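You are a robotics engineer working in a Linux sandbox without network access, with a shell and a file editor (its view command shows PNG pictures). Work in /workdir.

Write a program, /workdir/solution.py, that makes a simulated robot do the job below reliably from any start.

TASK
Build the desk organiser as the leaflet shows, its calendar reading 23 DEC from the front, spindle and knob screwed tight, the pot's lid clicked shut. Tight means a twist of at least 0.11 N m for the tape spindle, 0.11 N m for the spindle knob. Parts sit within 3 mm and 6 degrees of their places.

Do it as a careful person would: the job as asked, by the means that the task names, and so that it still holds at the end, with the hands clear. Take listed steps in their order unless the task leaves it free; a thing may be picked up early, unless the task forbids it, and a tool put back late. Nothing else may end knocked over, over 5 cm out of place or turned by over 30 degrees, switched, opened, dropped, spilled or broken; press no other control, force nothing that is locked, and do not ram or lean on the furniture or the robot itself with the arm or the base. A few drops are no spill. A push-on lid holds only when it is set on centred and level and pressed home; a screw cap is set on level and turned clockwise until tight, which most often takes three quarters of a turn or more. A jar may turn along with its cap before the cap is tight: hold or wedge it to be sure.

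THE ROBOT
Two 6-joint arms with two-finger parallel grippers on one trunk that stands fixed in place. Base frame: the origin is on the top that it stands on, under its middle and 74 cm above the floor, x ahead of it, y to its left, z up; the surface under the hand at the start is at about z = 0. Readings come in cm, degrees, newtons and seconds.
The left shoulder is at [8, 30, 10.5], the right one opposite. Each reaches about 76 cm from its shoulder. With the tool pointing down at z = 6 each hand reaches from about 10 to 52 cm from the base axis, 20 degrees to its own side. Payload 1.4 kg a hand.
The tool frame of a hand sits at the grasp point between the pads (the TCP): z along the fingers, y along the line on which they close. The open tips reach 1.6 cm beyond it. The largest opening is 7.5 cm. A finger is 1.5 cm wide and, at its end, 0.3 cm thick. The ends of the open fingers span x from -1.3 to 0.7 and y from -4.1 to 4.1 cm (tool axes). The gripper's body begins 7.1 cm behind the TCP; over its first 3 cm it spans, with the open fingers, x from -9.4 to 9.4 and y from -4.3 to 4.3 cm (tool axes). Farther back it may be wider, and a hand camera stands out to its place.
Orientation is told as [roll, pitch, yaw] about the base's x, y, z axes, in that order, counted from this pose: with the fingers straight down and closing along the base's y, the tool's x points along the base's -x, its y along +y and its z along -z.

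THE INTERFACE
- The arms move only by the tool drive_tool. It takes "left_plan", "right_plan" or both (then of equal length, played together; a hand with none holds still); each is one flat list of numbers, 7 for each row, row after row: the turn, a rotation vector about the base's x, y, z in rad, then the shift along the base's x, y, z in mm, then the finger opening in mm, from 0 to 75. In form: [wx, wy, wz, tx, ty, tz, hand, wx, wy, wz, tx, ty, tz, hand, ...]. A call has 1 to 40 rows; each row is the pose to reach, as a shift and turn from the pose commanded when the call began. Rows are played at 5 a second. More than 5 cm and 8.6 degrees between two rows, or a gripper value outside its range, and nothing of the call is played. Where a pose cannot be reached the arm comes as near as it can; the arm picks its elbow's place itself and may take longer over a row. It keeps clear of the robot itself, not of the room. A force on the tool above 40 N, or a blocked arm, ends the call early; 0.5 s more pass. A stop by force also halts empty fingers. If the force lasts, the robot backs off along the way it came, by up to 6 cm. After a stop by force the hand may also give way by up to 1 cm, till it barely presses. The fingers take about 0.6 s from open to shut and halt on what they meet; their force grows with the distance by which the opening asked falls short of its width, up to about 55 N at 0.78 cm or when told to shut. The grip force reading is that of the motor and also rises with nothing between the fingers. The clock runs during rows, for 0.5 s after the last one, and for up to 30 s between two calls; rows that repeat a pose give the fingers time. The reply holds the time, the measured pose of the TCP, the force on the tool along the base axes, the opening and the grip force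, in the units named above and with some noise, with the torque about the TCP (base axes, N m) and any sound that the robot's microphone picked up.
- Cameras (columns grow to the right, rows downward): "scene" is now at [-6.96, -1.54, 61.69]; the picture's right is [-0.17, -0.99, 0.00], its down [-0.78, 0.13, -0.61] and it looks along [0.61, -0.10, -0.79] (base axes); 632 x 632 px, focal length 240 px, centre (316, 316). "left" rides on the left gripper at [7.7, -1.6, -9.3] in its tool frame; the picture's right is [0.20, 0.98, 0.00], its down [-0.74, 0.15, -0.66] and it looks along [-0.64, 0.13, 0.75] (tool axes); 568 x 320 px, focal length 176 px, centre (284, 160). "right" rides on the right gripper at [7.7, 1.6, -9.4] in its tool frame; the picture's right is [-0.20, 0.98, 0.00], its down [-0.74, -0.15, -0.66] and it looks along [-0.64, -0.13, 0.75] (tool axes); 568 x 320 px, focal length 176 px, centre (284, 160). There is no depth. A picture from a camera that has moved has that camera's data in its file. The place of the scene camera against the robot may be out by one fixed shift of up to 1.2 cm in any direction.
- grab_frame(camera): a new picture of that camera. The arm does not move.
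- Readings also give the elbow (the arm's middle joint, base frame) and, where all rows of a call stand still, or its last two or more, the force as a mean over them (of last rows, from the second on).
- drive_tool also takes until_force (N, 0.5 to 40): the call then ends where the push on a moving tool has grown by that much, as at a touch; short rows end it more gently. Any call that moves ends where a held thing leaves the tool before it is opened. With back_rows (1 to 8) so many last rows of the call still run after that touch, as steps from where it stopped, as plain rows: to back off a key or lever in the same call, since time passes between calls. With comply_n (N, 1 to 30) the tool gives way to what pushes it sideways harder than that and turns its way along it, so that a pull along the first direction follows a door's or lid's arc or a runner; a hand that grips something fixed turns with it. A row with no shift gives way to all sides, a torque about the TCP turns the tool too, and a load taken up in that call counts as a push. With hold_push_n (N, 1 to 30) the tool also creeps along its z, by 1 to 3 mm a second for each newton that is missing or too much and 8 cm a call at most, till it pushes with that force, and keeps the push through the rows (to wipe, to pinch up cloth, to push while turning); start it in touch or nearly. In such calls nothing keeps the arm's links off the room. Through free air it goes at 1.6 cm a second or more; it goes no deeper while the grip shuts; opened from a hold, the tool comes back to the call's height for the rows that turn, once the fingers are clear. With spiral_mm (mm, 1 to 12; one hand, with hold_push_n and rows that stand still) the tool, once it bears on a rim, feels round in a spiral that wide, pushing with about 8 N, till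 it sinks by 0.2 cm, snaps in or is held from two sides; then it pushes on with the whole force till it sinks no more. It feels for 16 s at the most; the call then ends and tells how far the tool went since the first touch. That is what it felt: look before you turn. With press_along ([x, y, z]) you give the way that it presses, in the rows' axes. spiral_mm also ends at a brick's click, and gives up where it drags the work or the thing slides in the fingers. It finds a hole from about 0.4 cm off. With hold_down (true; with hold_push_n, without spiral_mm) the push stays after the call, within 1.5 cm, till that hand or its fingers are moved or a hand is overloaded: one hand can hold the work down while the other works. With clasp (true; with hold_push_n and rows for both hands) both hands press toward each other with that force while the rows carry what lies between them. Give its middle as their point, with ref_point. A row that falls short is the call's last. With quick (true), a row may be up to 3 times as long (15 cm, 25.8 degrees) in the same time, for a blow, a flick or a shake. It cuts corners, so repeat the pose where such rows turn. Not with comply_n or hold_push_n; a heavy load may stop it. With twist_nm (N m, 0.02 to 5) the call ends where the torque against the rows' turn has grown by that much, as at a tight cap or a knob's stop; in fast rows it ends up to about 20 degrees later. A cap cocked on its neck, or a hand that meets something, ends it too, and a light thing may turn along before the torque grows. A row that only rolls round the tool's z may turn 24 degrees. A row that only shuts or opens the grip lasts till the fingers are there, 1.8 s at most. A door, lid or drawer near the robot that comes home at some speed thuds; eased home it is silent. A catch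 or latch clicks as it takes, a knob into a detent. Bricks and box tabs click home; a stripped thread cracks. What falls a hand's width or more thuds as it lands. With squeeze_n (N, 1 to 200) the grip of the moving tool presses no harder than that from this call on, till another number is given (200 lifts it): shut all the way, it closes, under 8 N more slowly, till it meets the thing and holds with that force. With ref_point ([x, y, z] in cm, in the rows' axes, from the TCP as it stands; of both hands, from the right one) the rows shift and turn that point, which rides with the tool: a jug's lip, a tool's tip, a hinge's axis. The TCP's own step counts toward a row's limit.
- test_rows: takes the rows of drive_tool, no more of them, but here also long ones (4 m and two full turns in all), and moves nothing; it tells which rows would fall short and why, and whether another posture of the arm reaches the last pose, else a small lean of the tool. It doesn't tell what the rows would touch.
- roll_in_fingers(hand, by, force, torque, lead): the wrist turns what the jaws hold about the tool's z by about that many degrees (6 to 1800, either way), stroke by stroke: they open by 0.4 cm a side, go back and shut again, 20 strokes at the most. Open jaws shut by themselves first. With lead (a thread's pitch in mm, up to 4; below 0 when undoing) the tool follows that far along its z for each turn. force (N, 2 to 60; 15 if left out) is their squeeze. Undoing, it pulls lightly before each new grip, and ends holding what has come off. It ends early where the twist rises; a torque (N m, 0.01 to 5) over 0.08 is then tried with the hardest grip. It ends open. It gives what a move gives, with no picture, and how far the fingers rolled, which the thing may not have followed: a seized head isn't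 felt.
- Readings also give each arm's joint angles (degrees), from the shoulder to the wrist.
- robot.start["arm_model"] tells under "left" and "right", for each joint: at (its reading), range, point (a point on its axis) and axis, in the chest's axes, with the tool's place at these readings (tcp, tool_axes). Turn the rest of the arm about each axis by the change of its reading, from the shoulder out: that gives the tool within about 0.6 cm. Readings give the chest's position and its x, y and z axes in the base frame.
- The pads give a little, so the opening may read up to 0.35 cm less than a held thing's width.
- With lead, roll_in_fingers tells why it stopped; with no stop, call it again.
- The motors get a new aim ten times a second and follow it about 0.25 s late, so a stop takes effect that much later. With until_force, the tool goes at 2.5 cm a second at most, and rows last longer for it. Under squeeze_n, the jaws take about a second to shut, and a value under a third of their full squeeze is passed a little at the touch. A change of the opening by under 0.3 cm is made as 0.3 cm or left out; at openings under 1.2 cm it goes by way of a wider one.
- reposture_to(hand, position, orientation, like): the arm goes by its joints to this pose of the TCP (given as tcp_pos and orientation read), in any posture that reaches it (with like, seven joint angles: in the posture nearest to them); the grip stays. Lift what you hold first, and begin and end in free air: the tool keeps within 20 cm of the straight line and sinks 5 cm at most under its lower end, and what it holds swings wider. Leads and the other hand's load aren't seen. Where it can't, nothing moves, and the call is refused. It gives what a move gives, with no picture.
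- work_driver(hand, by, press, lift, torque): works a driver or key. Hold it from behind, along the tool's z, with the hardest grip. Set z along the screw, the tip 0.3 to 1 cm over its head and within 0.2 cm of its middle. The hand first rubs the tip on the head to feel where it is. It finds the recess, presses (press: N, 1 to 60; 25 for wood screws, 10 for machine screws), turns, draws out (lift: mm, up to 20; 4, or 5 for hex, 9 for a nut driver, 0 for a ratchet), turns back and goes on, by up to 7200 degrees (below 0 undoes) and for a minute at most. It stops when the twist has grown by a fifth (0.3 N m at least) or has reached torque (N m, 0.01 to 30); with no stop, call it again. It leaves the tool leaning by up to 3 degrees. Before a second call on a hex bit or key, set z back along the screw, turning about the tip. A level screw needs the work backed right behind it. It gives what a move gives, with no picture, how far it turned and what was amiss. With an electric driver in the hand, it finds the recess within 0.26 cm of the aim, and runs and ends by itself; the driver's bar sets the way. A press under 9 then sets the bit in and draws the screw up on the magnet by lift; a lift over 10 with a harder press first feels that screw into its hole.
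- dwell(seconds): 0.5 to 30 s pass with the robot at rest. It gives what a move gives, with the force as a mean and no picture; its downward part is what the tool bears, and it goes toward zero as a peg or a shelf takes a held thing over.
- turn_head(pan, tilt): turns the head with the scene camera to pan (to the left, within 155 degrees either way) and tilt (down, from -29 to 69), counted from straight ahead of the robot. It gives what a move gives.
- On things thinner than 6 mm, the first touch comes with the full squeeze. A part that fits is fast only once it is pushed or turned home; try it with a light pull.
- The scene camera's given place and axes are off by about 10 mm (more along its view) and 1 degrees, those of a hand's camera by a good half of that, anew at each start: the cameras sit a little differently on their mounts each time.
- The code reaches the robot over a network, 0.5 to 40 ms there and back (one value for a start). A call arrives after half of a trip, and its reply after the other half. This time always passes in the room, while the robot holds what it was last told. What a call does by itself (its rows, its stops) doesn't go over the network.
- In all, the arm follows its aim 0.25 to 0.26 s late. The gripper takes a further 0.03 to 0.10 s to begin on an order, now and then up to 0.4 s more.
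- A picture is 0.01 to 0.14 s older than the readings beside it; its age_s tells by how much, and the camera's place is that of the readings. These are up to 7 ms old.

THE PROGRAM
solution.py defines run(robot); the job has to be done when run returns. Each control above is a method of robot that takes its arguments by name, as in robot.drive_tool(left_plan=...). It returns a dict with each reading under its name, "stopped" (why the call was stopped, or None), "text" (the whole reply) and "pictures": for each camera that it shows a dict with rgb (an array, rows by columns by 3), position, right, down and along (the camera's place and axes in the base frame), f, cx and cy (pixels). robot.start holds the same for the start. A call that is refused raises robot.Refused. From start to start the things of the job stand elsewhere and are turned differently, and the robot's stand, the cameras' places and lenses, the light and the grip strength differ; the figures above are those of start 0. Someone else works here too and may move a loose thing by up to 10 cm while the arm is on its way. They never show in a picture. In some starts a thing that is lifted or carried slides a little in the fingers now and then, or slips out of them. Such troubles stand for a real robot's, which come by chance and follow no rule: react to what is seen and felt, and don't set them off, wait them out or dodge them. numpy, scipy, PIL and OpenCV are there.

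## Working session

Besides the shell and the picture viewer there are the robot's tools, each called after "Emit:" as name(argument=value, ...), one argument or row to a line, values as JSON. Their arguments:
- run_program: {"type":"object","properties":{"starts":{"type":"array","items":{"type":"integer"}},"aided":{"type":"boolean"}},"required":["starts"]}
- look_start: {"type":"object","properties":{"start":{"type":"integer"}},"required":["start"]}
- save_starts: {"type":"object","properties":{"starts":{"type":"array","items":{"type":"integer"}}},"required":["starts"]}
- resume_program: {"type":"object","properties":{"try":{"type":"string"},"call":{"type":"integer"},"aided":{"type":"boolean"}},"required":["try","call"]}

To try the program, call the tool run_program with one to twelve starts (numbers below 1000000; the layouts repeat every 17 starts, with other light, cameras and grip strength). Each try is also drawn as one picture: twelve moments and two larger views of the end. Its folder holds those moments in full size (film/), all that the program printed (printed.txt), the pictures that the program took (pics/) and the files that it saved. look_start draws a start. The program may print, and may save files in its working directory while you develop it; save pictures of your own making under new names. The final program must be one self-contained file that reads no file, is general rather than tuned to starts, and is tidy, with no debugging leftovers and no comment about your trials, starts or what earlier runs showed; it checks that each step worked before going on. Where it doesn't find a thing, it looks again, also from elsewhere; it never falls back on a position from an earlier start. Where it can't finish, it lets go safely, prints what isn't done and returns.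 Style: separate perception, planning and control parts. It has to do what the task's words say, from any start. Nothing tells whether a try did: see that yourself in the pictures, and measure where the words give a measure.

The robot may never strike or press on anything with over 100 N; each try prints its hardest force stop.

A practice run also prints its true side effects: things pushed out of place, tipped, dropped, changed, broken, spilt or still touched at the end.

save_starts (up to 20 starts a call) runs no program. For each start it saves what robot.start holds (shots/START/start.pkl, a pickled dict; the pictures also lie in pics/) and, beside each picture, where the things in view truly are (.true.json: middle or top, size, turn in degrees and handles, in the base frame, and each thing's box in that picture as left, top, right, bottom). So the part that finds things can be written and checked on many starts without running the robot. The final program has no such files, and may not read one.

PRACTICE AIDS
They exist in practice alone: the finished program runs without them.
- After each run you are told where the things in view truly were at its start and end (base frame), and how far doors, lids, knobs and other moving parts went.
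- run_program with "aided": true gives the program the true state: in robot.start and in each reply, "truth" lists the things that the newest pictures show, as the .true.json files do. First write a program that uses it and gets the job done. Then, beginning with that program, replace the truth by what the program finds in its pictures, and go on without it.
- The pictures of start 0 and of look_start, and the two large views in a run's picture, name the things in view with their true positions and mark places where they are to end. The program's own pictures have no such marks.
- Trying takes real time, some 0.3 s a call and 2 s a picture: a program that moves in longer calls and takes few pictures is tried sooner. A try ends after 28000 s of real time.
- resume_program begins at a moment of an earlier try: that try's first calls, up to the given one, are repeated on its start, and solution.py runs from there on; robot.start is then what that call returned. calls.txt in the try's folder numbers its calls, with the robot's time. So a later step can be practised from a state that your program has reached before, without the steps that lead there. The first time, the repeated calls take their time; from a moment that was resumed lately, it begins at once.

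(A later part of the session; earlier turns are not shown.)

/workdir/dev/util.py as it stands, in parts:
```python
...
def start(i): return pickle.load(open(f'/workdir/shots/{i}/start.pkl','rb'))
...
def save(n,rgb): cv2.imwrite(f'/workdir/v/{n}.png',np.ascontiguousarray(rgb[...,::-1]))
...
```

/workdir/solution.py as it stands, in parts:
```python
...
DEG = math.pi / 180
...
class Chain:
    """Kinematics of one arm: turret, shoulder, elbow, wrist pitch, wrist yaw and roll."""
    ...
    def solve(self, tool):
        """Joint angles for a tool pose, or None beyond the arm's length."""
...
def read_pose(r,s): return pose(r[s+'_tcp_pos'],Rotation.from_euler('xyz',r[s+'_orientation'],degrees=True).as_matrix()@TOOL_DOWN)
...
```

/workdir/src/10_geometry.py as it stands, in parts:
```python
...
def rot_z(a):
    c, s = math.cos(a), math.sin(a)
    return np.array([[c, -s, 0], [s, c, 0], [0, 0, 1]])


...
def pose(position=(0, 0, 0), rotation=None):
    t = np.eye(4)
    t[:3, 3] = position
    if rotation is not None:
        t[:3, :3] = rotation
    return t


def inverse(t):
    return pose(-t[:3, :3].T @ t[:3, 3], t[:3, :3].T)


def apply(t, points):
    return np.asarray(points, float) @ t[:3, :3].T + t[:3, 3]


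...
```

```bash
cd /workdir; cp solution.py dev/k1.py; cd dev; python3 - <<'E'
from k1 import *; from util import *
np.set_printoptions(precision=2,suppress=True,linewidth=200)
log=pickle.load(open('../runs/003_start2/log.pkl','rb'))
ch={'left':Chain([6,30]),'right':Chain([6,-30])}
for i,e in enumerate(log):
    if e['tag']=='st' and i>70: continue
    if e['tag']=='cal' and i%3: continue
    s=e['side']; T=read_pose(e['r'],s); c=ch[s]
    print(i,e['tag'],e['cmd'][:3,3],(T[:3,3]-e['cmd'][:3,3])*10,(c.solve(T)-c.solve(e['cmd']))/DEG,e['r'][s+'_wrist_force'],e['r']['clock'])
E
```

```text
0 up [38. 30. 16.] [ 2.4  0.4 -1.3] [ 0.12  0.99 -0.91  0.41  0.12  0.12] [1.2, -0.7, 0.5] 1.4
1 up [ 17.97 -53.42  15.9 ] [ 0.9 -0.6 -1. ] [ 0.09  0.01  0.2  -0.43  0.04  0.19] [-0.5, 2.1, -1.4] 2.5
2 up [ 28. -22.  16.] [-0.4 -0.4 -1.9] [-0.25 -0.03  0.48 -0.31 -0.36 -0.35] [2.7, 0.0, 2.5] 5.9
3 st [ 27. -22.   8.] [-2.7 -1.3  0.9] [ 0.08 -0.94  0.67  0.    0.25  0.08] [-2.4, -1.5, -0.4] 7.2
4 st [ 27.1 -22.    8. ] [-3.6 -1.9 -0.1] [ 0.03 -0.83  0.85  0.03  0.3   0.13] [-1.5, 0.3, -1.3] 8.0
5 st [ 27.2 -22.    8. ] [-3.7 -1.4 -0.4] [ 0.12 -0.71  0.82  0.03  0.28  0.32] [-1.9, -1.2, -0.5] 8.7
6 st [ 27.3 -22.    8. ] [-4.4 -1.7 -0.6] [ 0.09 -0.77  0.95  0.06  0.26  0.29] [-1.3, -0.1, -0.1] 9.5
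7 st [ 27.4 -22.    8. ] [-3.9 -1.3 -0.9] [ 0.14 -0.63  0.88 -0.01  0.26  0.34] [-1.5, 0.0, -0.5] 10.2
8 st [ 27.5 -22.    8. ] [-2.5 -1.3 -0.8] [ 0.06 -0.34  0.57  0.02  0.27  0.16] [-6.1, -0.7, -2.1] 11.0
9 st [ 27.6 -22.    8. ] [-2.2 -0.5 -0.6] [ 0.2  -0.23  0.41  0.06  0.27  0.3 ] [-1.5, -1.4, -1.4] 11.8
10 st [ 27.7 -22.    8. ] [-2.  -0.8 -0.5] [ 0.13 -0.31  0.45  0.    0.28  0.23] [-1.1, -0.6, -1.4] 12.5
11 st [ 27.8 -22.    8. ] [-1.7 -0.9 -0.3] [ 0.08 -0.17  0.28  0.13  0.27  0.18] [-3.7, -0.8, -1.2] 13.3
12 st [ 27.7 -22.    8. ] [-0.8 -0.8 -0.2] [ 0.03 -0.08  0.15  0.08  0.28  0.23] [-1.5, -0.2, -0.5] 14.1
13 st [ 27.6 -22.    8. ] [ 0.  -0.5 -0.2] [ 0.06  0.11 -0.04  0.08  0.28  0.16] [1.0, 0.6, 0.4] 14.8
14 st [ 27.5 -22.    8. ] [ 0.3 -0.5 -0.8] [ 0.04  0.29 -0.07  0.03  0.27  0.04] [1.8, 0.3, 0.8] 15.6
15 st [ 27.4 -22.    8. ] [ 0.5 -0.6 -0.7] [ 0.02  0.23 -0.05 -0.03  0.28  0.02] [2.1, 0.2, 0.7] 16.3
16 st [ 27.3 -22.    8. ] [ 0.8 -1.   0.1] [-0.06  0.04 -0.08 -0.01  0.31 -0.06] [2.3, 0.1, 0.6] 17.1
17 st [ 27.2 -22.    8. ] [ 1.4 -0.7 -0.1] [-0.05  0.28 -0.26  0.03  0.3  -0.05] [0.8, 0.3, -0.2] 17.8
18 st [ 27.1 -22.    8. ] [ 0.4 -1.2 -0.3] [-0.09  0.05  0.02 -0.02  0.3  -0.09] [1.7, 0.6, 0.8] 18.6
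19 st [ 27. -22.   8.] [ 1.4 -1.2 -0.3] [-0.16  0.26 -0.19 -0.02  0.3  -0.16] [0.6, -1.1, 0.9] 19.3
20 st [ 26.9 -22.    8. ] [ 1.5 -1.3 -1.7] [-0.19  0.43 -0.01 -0.27  0.28 -0.19] [1.4, -0.5, 0.0] 20.1
21 st [ 26.8 -22.    8. ] [ 2.  -1.1 -0.8] [-0.18  0.41 -0.22 -0.14  0.3  -0.18] [1.6, -0.6, -0.2] 20.9
22 st [ 26.7 -22.    8. ] [ 2.2 -1.2 -1.4] [-0.22  0.56 -0.22 -0.2   0.28 -0.22] [1.1, -0.7, 1.7] 21.6
23 st [ 26.6 -22.    8. ] [ 2.2 -1.6 -0.8] [-0.3   0.42 -0.23 -0.14  0.3  -0.3 ] [2.3, -0.6, 0.1] 22.4
24 st [ 26.5 -22.    8. ] [ 1.6 -1.1 -1.3] [-0.15  0.35 -0.04 -0.26  0.3  -0.15] [2.1, -1.4, 0.0] 23.1
25 st [ 26.4 -22.    8. ] [ 2.5 -1.  -0.5] [-0.19  0.41 -0.31 -0.16  0.31 -0.19] [1.9, -0.9, 0.9] 23.9
26 st [ 26.3 -22.    8. ] [ 1.9 -1.3 -0.8] [-0.21  0.28 -0.11 -0.22  0.31 -0.21] [2.6, -0.2, 0.2] 24.7
27 st [ 26.2 -22.    8. ] [ 1.4 -1.7 -0.9] [-0.26  0.15  0.04 -0.25  0.31 -0.26] [2.6, 0.4, 0.7] 25.4
28 st [ 26.3 -22.    8. ] [ 0.1 -1.5 -0.8] [-0.13 -0.01  0.19 -0.14  0.3  -0.13] [-0.3, -1.6, -0.7] 26.2
29 st [ 26.4 -22.    8. ] [-0.5 -1.1 -0.4] [ 0.01 -0.21  0.28 -0.12  0.31  0.01] [-4.8, -3.0, -1.5] 26.9
30 st [ 26.5 -22.    8. ] [-0.1 -1.  -0.7] [-0.   -0.11  0.25 -0.19  0.31 -0.  ] [-1.1, -1.1, -0.7] 27.7
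31 st [ 26.6 -22.    8. ] [-0.7 -1.4 -0.9] [-0.06 -0.26  0.44 -0.24  0.31  0.04] [-1.4, -0.4, -0.6] 28.4
32 st [ 26.7 -22.    8. ] [-0.2 -1.  -0.6] [-0.02 -0.05  0.18 -0.09  0.3   0.08] [-1.4, -1.1, -0.6] 29.2
33 st [ 26.8 -22.    8. ] [-1.1 -1.1 -0.6] [ 0.01 -0.24  0.38 -0.09  0.3   0.21] [-1.5, -0.4, -0.8] 30.0
34 st [ 26.9 -22.    8. ] [-1.3 -1.  -0.7] [ 0.04 -0.27  0.43 -0.11  0.3   0.24] [-1.2, 0.2, -0.3] 30.8
35 st [ 27. -22.   8.] [-0.8 -0.1 -0.2] [ 0.21 -0.21  0.24 -0.08  0.31  0.31] [-1.4, 0.0, -0.4] 31.5
36 st [ 27.  -21.9   8. ] [ 0.1 -0.6  0.1] [ 0.05 -0.08  0.04 -0.01  0.31  0.15] [-0.9, -0.8, -1.5] 32.3
37 st [ 27.  -21.8   8. ] [-0.  -1.1  0. ] [-0.03 -0.13  0.11 -0.03  0.31 -0.03] [-1.2, -1.1, -1.4] 33.0
38 st [ 27.  -21.7   8. ] [-0.3 -1.7 -0. ] [-0.13 -0.23  0.22 -0.03  0.31 -0.13] [-0.8, -2.4, -0.1] 33.8
39 st [ 27.  -21.6   8. ] [-0.2 -1.5 -0.1] [-0.1  -0.1   0.12  0.03  0.3  -0.1 ] [-1.3, -1.3, -0.2] 34.5
40 st [ 27.  -21.5   8. ] [ 0.3 -1.5  0.7] [-0.18 -0.23  0.04  0.03  0.23 -0.18] [-1.6, -0.9, -0.1] 35.3
41 st [ 27.  -21.4   8. ] [ 0.6 -0.9  0.5] [-0.08 -0.02 -0.11  0.07  0.21 -0.17] [-1.2, -1.6, -1.1] 36.0
42 st [ 27.  -21.3   8. ] [ 0.  -1.6  0.7] [-0.12 -0.1  -0.06  0.21  0.3  -0.22] [-0.2, -1.1, -0.9] 36.8
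43 st [ 27.  -21.2   8. ] [ 0.  -2.2  0.6] [-0.3  -0.16  0.02  0.17  0.2  -0.4 ] [-1.5, -0.6, -0.6] 37.6
44 st [ 27.  -21.3   8. ] [ 0.2 -1.  -0.4] [-0.02  0.03  0.06 -0.04  0.3  -0.12] [-1.1, -1.1, -0.5] 38.4
45 st [ 27.  -21.4   8. ] [ 0.3 -0.3 -0.4] [ 0.1   0.1  -0.01 -0.04  0.3   0.1 ] [0.3, 0.1, 0.2] 39.1
46 st [ 27.  -21.5   8. ] [ 0.5  0.3 -0.2] [ 0.19  0.18 -0.13  0.01  0.3   0.29] [1.2, 0.7, -0.2] 39.9
47 st [ 27.  -21.6   8. ] [ 0.5  1.3 -0.2] [ 0.39  0.25 -0.21  0.01  0.3   0.49] [0.4, 0.7, -0.3] 40.6
48 st [ 27.  -21.7   8. ] [ 0.   1.3 -0.3] [ 0.43  0.15 -0.08 -0.02  0.3   0.53] [1.4, 1.9, 0.4] 41.4
49 st [ 27.  -21.8   8. ] [-0.   0.6 -0.4] [ 0.28  0.2  -0.09  0.04  0.28  0.38] [0.6, 1.0, 0.2] 42.1
50 st [ 27.  -21.9   8. ] [ 0.5  0.3 -0.5] [ 0.18  0.28 -0.15  0.02  0.28  0.28] [2.0, 1.7, 1.0] 42.9
51 st [ 27. -22.   8.] [-0.8 -0.1 -0.7] [0.17 0.08 0.11 0.05 0.26 0.37] [2.2, 2.1, 0.8] 43.6
52 st [ 27.  -22.1   8. ] [-0.2 -0.4 -1.1] [ 0.07  0.11  0.16 -0.13  0.28  0.27] [0.3, 0.7, 0.4] 44.4
53 st [ 27.  -22.2   8. ] [-0.3  0.  -1.2] [ 0.15  0.21  0.1  -0.07  0.26  0.35] [1.9, 1.8, 0.8] 45.2
54 st [ 27.  -22.3   8. ] [-0.2  0.  -0.8] [ 0.16  0.12  0.08 -0.06  0.28  0.36] [0.2, 1.5, 0.3] 46.0
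55 st [ 27.  -22.4   8. ] [ 0.2 -0.  -0.8] [ 0.13  0.2  -0.   -0.06  0.28  0.33] [-0.1, -0.5, -0.4] 46.7
56 st [ 27.  -22.5   8. ] [ 0.6  0.3 -0.6] [ 0.19  0.21 -0.07 -0.1   0.3   0.29] [0.2, 0.8, 0.0] 47.5
57 st [ 27.  -22.6   8. ] [ 0.6 -0.4 -0.8] [ 0.05  0.17  0.02 -0.14  0.3   0.15] [1.3, 1.8, -0.1] 48.2
58 st [ 27.  -22.7   8. ] [ 0.5  0.7 -0.8] [ 0.27  0.31 -0.11 -0.06  0.28  0.37] [1.4, 1.6, 0.5] 49.0
59 st [ 27.  -22.8   8. ] [ 0.5 -0.3 -1.2] [ 0.05  0.26  0.04 -0.16  0.28  0.25] [0.4, 1.4, 0.7] 49.7
60 st [ 27.  -22.7   8. ] [ 0.6 -0.9 -1.3] [-0.06  0.25  0.07 -0.18  0.28  0.04] [0.0, -0.6, -0.1] 50.5
61 st [ 27.  -22.6   8. ] [ 0.  -1.1 -1.2] [-0.05  0.11  0.19 -0.16  0.28 -0.05] [-0.6, -0.5, -0.7] 51.2
62 st [ 27.  -22.5   8. ] [-0.  -2.1 -1.2] [-0.25  0.04  0.25 -0.16  0.28 -0.25] [0.4, -0.5, 0.9] 52.0
63 st [ 27.  -22.4   8. ] [-0.3 -1.1 -1.4] [-0.03  0.06  0.29 -0.2   0.28 -0.03] [-1.2, -1.0, -0.8] 52.8
64 st [ 27.  -22.3   8. ] [-0.6 -2.2 -1.2] [-0.24  0.    0.31 -0.07  0.27 -0.24] [2.0, -0.9, -1.0] 53.5
65 st [ 27.  -22.2   8. ] [-0.9 -1.8 -1.1] [-0.11 -0.13  0.4  -0.13  0.28 -0.21] [-1.9, -1.3, -1.7] 54.3
66 st [ 27.  -22.1   8. ] [-1.2 -1.6 -1. ] [-0.05 -0.18  0.43 -0.11  0.28 -0.15] [-2.9, -1.8, -1.4] 55.0
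67 st [ 27. -22.   8.] [-0.9 -2.2 -0.5] [-0.18 -0.27  0.39 -0.07  0.3  -0.28] [-0.7, -1.6, -1.4] 55.8
68 st [ 27.  -22.    8.1] [-0.5 -1.8 -0.7] [-0.13 -0.16  0.32 -0.12  0.3  -0.23] [0.3, -0.7, -0.8] 56.6
69 st [ 27.  -22.    8.2] [-0.4 -2.1 -1.7] [-0.21 -0.12  0.51 -0.35  0.3  -0.21] [-0.9, -1.1, -0.1] 57.3
70 st [ 27.  -22.    8.3] [-0.  -2.2 -1.3] [-0.27 -0.16  0.44 -0.34  0.31 -0.17] [-0.8, 0.5, -2.2] 58.1
102 cal [22.04 -8.85  7.72] [0.82 0.5  0.42] [-0.08 -0.22  0.07 -0.28 -0.02 -0.04] [1.8, 0.1, 0.1] 93.1
105 cal [ 35.73 -13.49  11.73] [-0.52  0.7   0.82] [ 0.24 -0.23  0.12 -0.11  0.25  0.26] [-2.7, -0.1, 0.0] 100.7
108 cal [ 26.73 -21.43  13.29] [ 1.29 -2.44 -0.17] [-0.69 -0.13  0.15 -0.32 -0.11 -0.73] [1.6, 0.4, 1.2] 107.8
111 cal [ 22.73 -21.08   8.79] [ 0.82  0.77 -0.2 ] [ 0.03  0.27 -0.13 -0.13 -0.11 -0.03] [1.4, -1.2, 1.2] 120.1
114 cal [ 27.95 -15.25  13.97] [ 0.67  1.94 -2.88] [ 0.03  0.27  0.34 -0.7  -0.3   0.05] [-2.7, -2.2, -0.9] 129.1
117 cal [ 35.55 -31.6   13.11] [-0.91 -1.07 -1.84] [-0.15  0.16  0.25 -0.    0.14 -0.16] [4.8, 1.1, 2.2] 136.8
120 cal [ 35.03 -30.91  12.26] [ 2.06  2.06 -1.68] [ 0.24  0.53 -0.35 -0.18 -0.1   0.52] [1.1, 0.3, 0.4] 145.7
123 cal [ 29.87 -25.01   9.07] [ 0.19  0.21 -1.41] [-0.17 -0.02  0.27 -0.48 -0.25  0.38] [-1.3, -0.8, -0.1] 153.3
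126 cal [ 27.17 -17.08  11.36] [-1.62 -0.11 -0.91] [ 0.02 -0.47  0.64 -0.46 -0.17  0.6 ] [-0.1, -1.2, -0.7] 160.0
129 cal [31.84 -6.52  8.32] [-0.07 -0.83 -1.24] [-0.22 -0.2   0.54 -0.45 -0.23  0.23] [-2.5, -4.3, 0.0] 166.2
132 cal [ 35.93 -23.47   8.69] [ 0.01  2.2  -1.18] [ 0.58  0.3  -0.07 -0.15  0.36  0.56] [1.8, 1.1, 0.2] 177.1
135 cal [ 34.74 -16.84  11.26] [-2.54  2.42  0.51] [ 0.47 -0.24  0.19  0.17 -0.14  0.42] [-5.8, -3.5, -2.6] 185.6
136 up [ 28. -22.  16.] [ 1.2  1.8 -1.2] [ 0.58  0.23  0.04 -0.37  0.6   0.88] [1.7, -0.2, -0.3] 188.2
137 up [ 25. -55.  16.] [-2.2  0.   0. ] [-0.15 -0.27  0.32 -0.02  0.32  0.04] [-0.6, 1.1, -0.4] 191.3
138 up [32.  0. 16.] [ 0.2 -0.9  1.6] [ 0.01 -0.28  0.05 -0.29  0.15 -0.08] [-0.8, 0.7, 0.1] 194.3
141 cal [32.72 -1.35  8.33] [-1.23 -1.55  0.22] [-0.15 -0.31  0.35 -0.5   0.27 -0.25] [-0.4, -0.8, 0.2] 203.8
144 cal [24.56 -0.59 12.71] [-0.51  0.62 -2.36] [-0.11 -0.1   0.65 -0.45 -0.29 -0.37] [-1.2, 0.6, 0.0] 211.1
147 cal [26.51 -3.25  8.96] [1.68 2.24 2.35] [ 0.32  0.09 -0.63  0.85 -0.1   0.14] [-0.5, 1.4, -0.1] 219.4
150 cal [23.31 -9.74  7.98] [ 2.16  2.08 -0.09] [ 0.35 -0.47  0.85 -0.41 -0.12 -0.24] [1.1, -2.5, 0.1] 226.8
153 cal [23.78 -4.38  9.32] [ 0.77  0.02 -1.61] [ 0.06  0.52 -0.39  0.23 -0.19 -0.53] [1.6, -2.4, 1.5] 236.7
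156 cal [24.79 -7.81  7.66] [ 2.   -0.65  0.54] [ 0.12  0.25 -0.5   0.12 -0.24 -0.2 ] [1.4, -1.5, 1.0] 243.0
159 cal [31.53 -2.61 12.42] [ 1.5  -1.11 -1.44] [ 0.15  0.55 -0.49  0.06  0.18 -0.04] [0.9, -2.1, 0.8] 249.0
162 cal [ 31.49 -10.1   11.24] [-1.59 -1.31 -1.22] [-0.34  0.44 -0.51  0.37 -0.4  -0.52] [-2.2, 2.2, -1.7] 255.3
165 cal [26.54 -4.52 10.65] [-0.38  1.04 -2.19] [ 0.12  0.09  0.36 -0.09  0.2   0.04] [-2.8, 4.8, -2.5] 263.6
168 cal [32.57 -8.24 12.11] [1.58 1.08 2.43] [ 0.14 -0.03 -0.51  0.33 -0.32 -0.28] [-1.4, -0.5, -0.6] 277.4
171 cal [27.61 -0.47  7.96] [-1.4  -1.37 -1.84] [-0.18  0.48 -0.24  0.15  0.27 -0.06] [1.4, -1.7, 0.9] 291.1
174 cal [28.51 -4.31 11.18] [ 0.9  -1.13  1.4 ] [-0.09 -0.39  0.25 -0.59 -0.22  0.03] [2.3, -5.2, 2.1] 304.1
```

```bash
cd /workdir/dev; python3 - <<'E'
from k1 import *; from util import *
log=pickle.load(open('../runs/003_start2/log.pkl','rb'))
B=pose([29.1,-16,0],rot_z(-92*DEG))
def rect(p,z=2,k=25):
    V,U=np.meshgrid(np.arange(10,-10,-1/k),np.arange(-19,19,1/k),indexing='ij')
    P=apply(B,np.stack([U,V,np.full_like(U,z)],-1))-p['position']
    d=np.maximum(P@p['along'],.01)
    u=p['cx']+p['f']*(P@p['right'])/d; v=p['cy']+p['f']*(P@p['down'])/d
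    a=cv2.remap(p['rgb'],u.astype('f4'),v.astype('f4'),cv2.INTER_CUBIC)
    cv2.rectangle(a,(3*k,3*k),(35*k,17*k),(255,0,0),1)
    return a
save('a',np.vstack([np.hstack([rect(start(2)['pictures']['scene']),rect(log[108]['pic'])]),np.hstack([rect(log[114]['pic']),rect(log[159]['pic'])]),np.hstack([rect(log[126]['pic']),rect(log[168]['pic'])])]))
E
```

```text
(no output)
```

View /workdir/v/a.png

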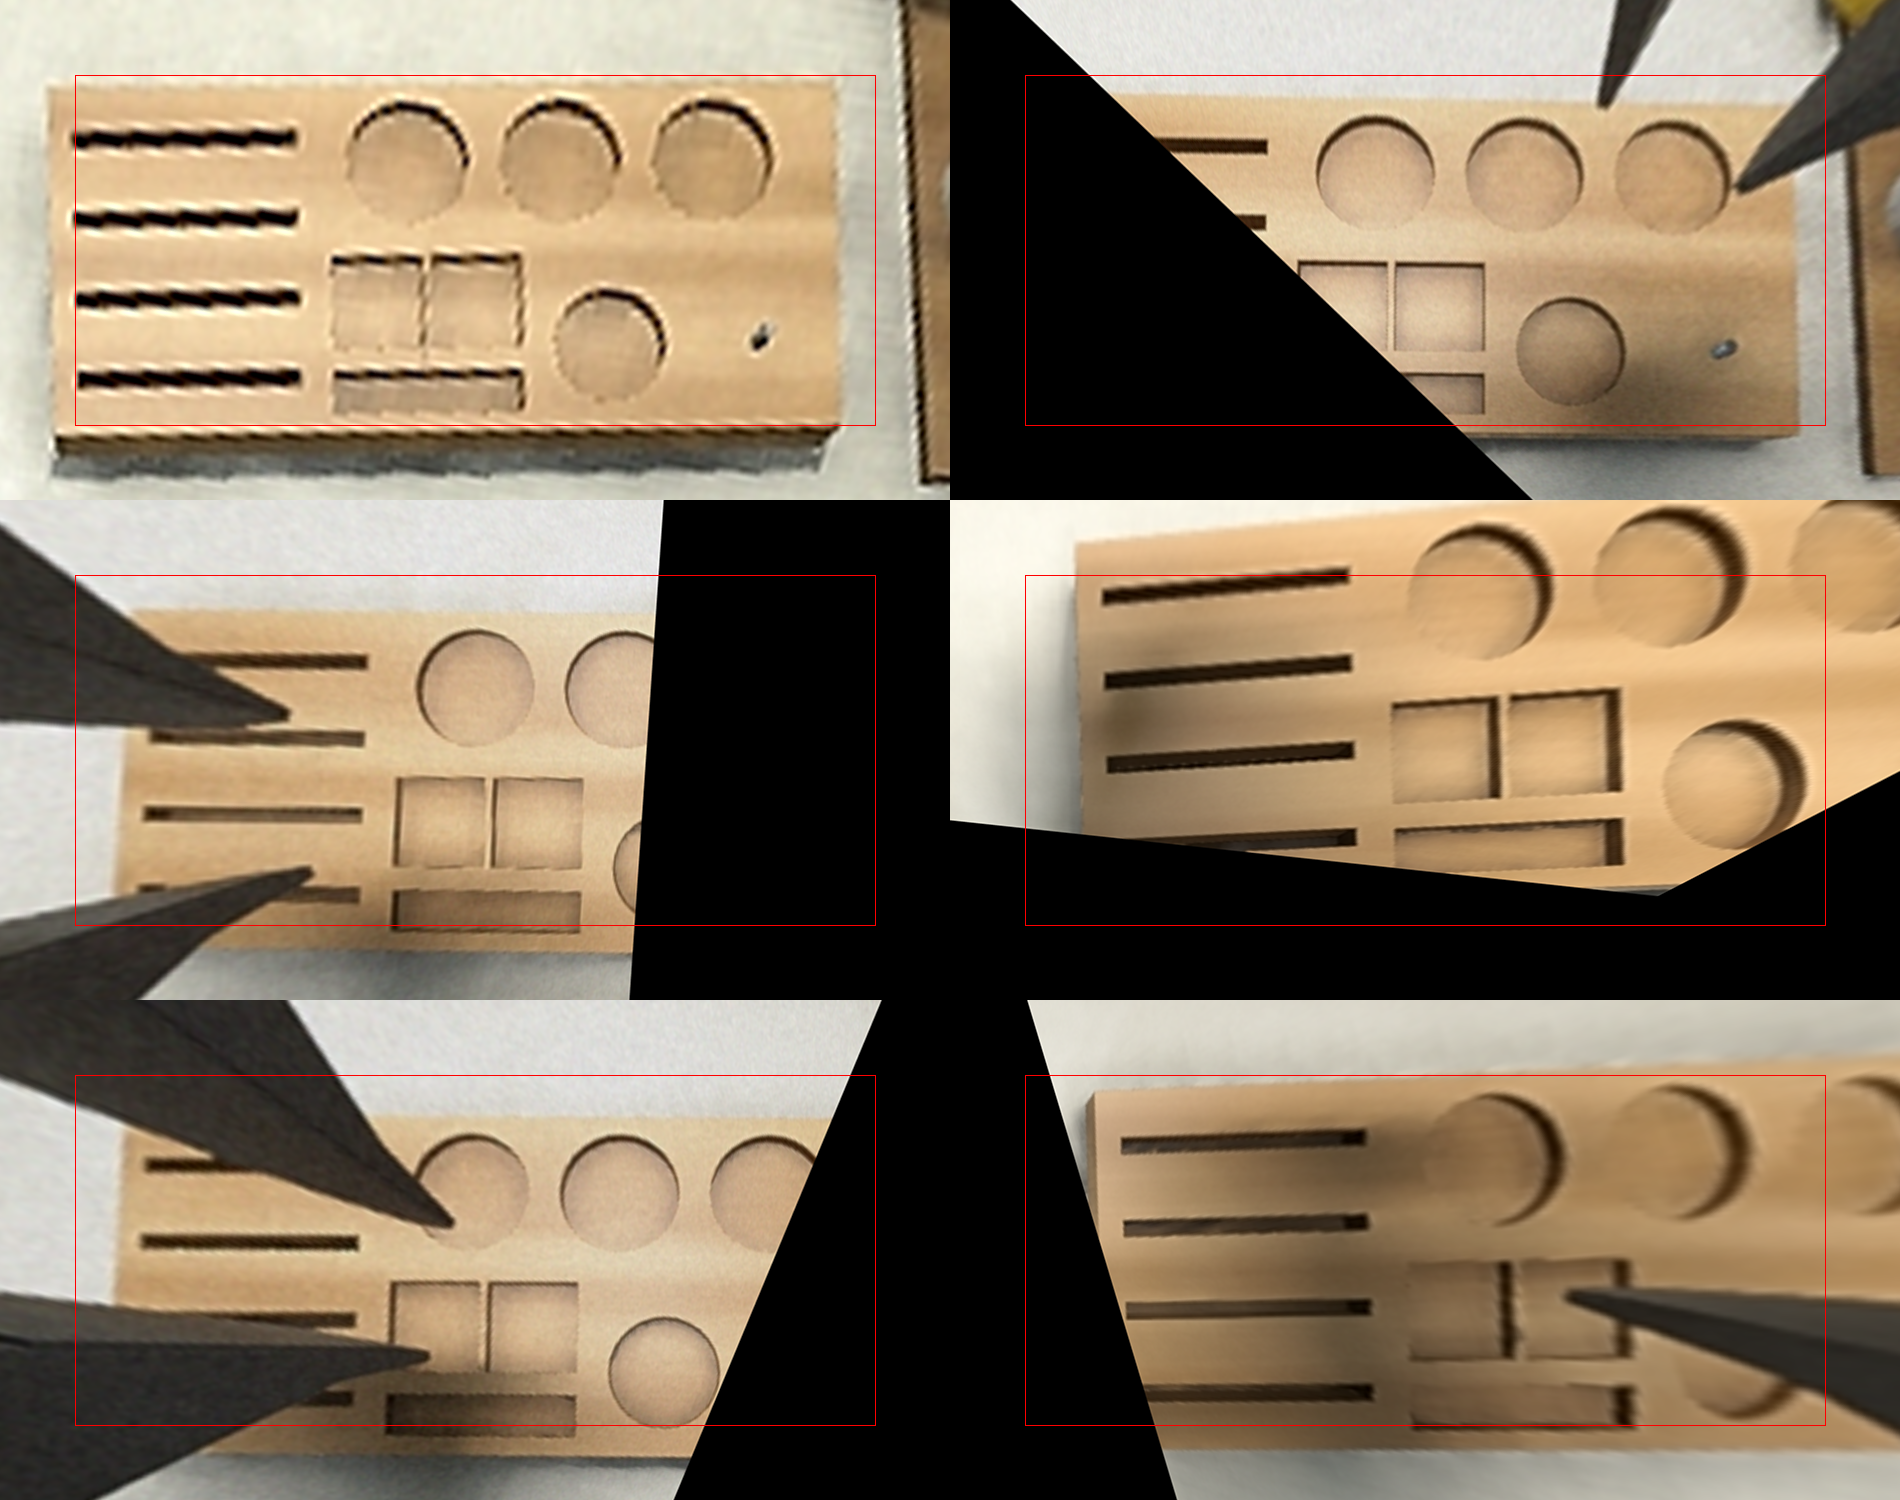

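```bash
cd /workdir/dev; python3 - <<'E'
from k1 import *; from util import *
log=pickle.load(open('../runs/003_start2/log.pkl','rb'))
np.set_printoptions(precision=3,suppress=True,linewidth=200)
ims=[]
for s in('right','left'):
  for g in (7.5,3,0):
    es=[e for e in log if e['side']==s and e['tag']=='cal' and abs(e['r'][s+'_opening']-g)<.6]
    print(s,g,[e['r'][s+'_opening'] for e in es])
    a=np.mean([e['pic']['rgb'].astype(float) for e in es],0)
    a=(255*(a/255)**.6).astype('u1')
    ims.append(up(a[100:320,80:490],2.2))
  e=es[0]; p=e['pic']; print(inverse(read_pose(e['r'],s))@pose(p['position'],np.c_[p['right'],p['down'],p['along']]))
  print(np.mean([inverse(read_pose(e['r'],s))@pose(e['pic']['position'],np.c_[e['pic']['right'],e['pic']['down'],e['pic']['along']]) for e in log if e['side']==s and e['pic']],0))
save('a',np.hstack([np.vstack(ims[:3]),np.vstack(ims[3:])]))
E
```

```text
right 7.5 [7.49, 7.49, 7.49, 7.49, 7.49, 7.45, 7.45, 7.45, 7.45, 7.45, 7.45, 7.49]
right 3 [3.0, 3.0, 3.0, 2.96, 2.96, 2.96]
right 0 [0.0, 0.0, 0.0, 0.0, 0.0, 0.0]
[[-0.202 -0.738 -0.644  7.749]
 [ 0.979 -0.151 -0.134  1.631]
 [ 0.001 -0.658  0.753 -9.372]
 [ 0.     0.     0.     1.   ]]
[[-0.202 -0.738 -0.644  7.755]
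 [ 0.979 -0.151 -0.134  1.632]
 [ 0.002 -0.658  0.753 -9.371]
 [ 0.     0.     0.     1.   ]]
left 7.5 [7.49, 7.49, 7.49, 7.49, 7.49, 7.45, 7.45, 7.49, 7.49, 7.45, 7.45, 7.49]
left 3 [3.0, 3.0, 3.0, 2.96, 3.0, 2.96]
left 0 [0.0, 0.0, 0.0, 0.0, 0.0, 0.0]
[[ 0.204 -0.737 -0.645  7.777]
 [ 0.979  0.154  0.134 -1.529]
 [ 0.    -0.659  0.752 -9.407]
 [ 0.     0.     0.     1.   ]]
[[ 0.204 -0.737 -0.644  7.77 ]
 [ 0.979  0.153  0.134 -1.541]
 [-0.    -0.658  0.753 -9.386]
 [ 0.     0.     0.     1.   ]]
```

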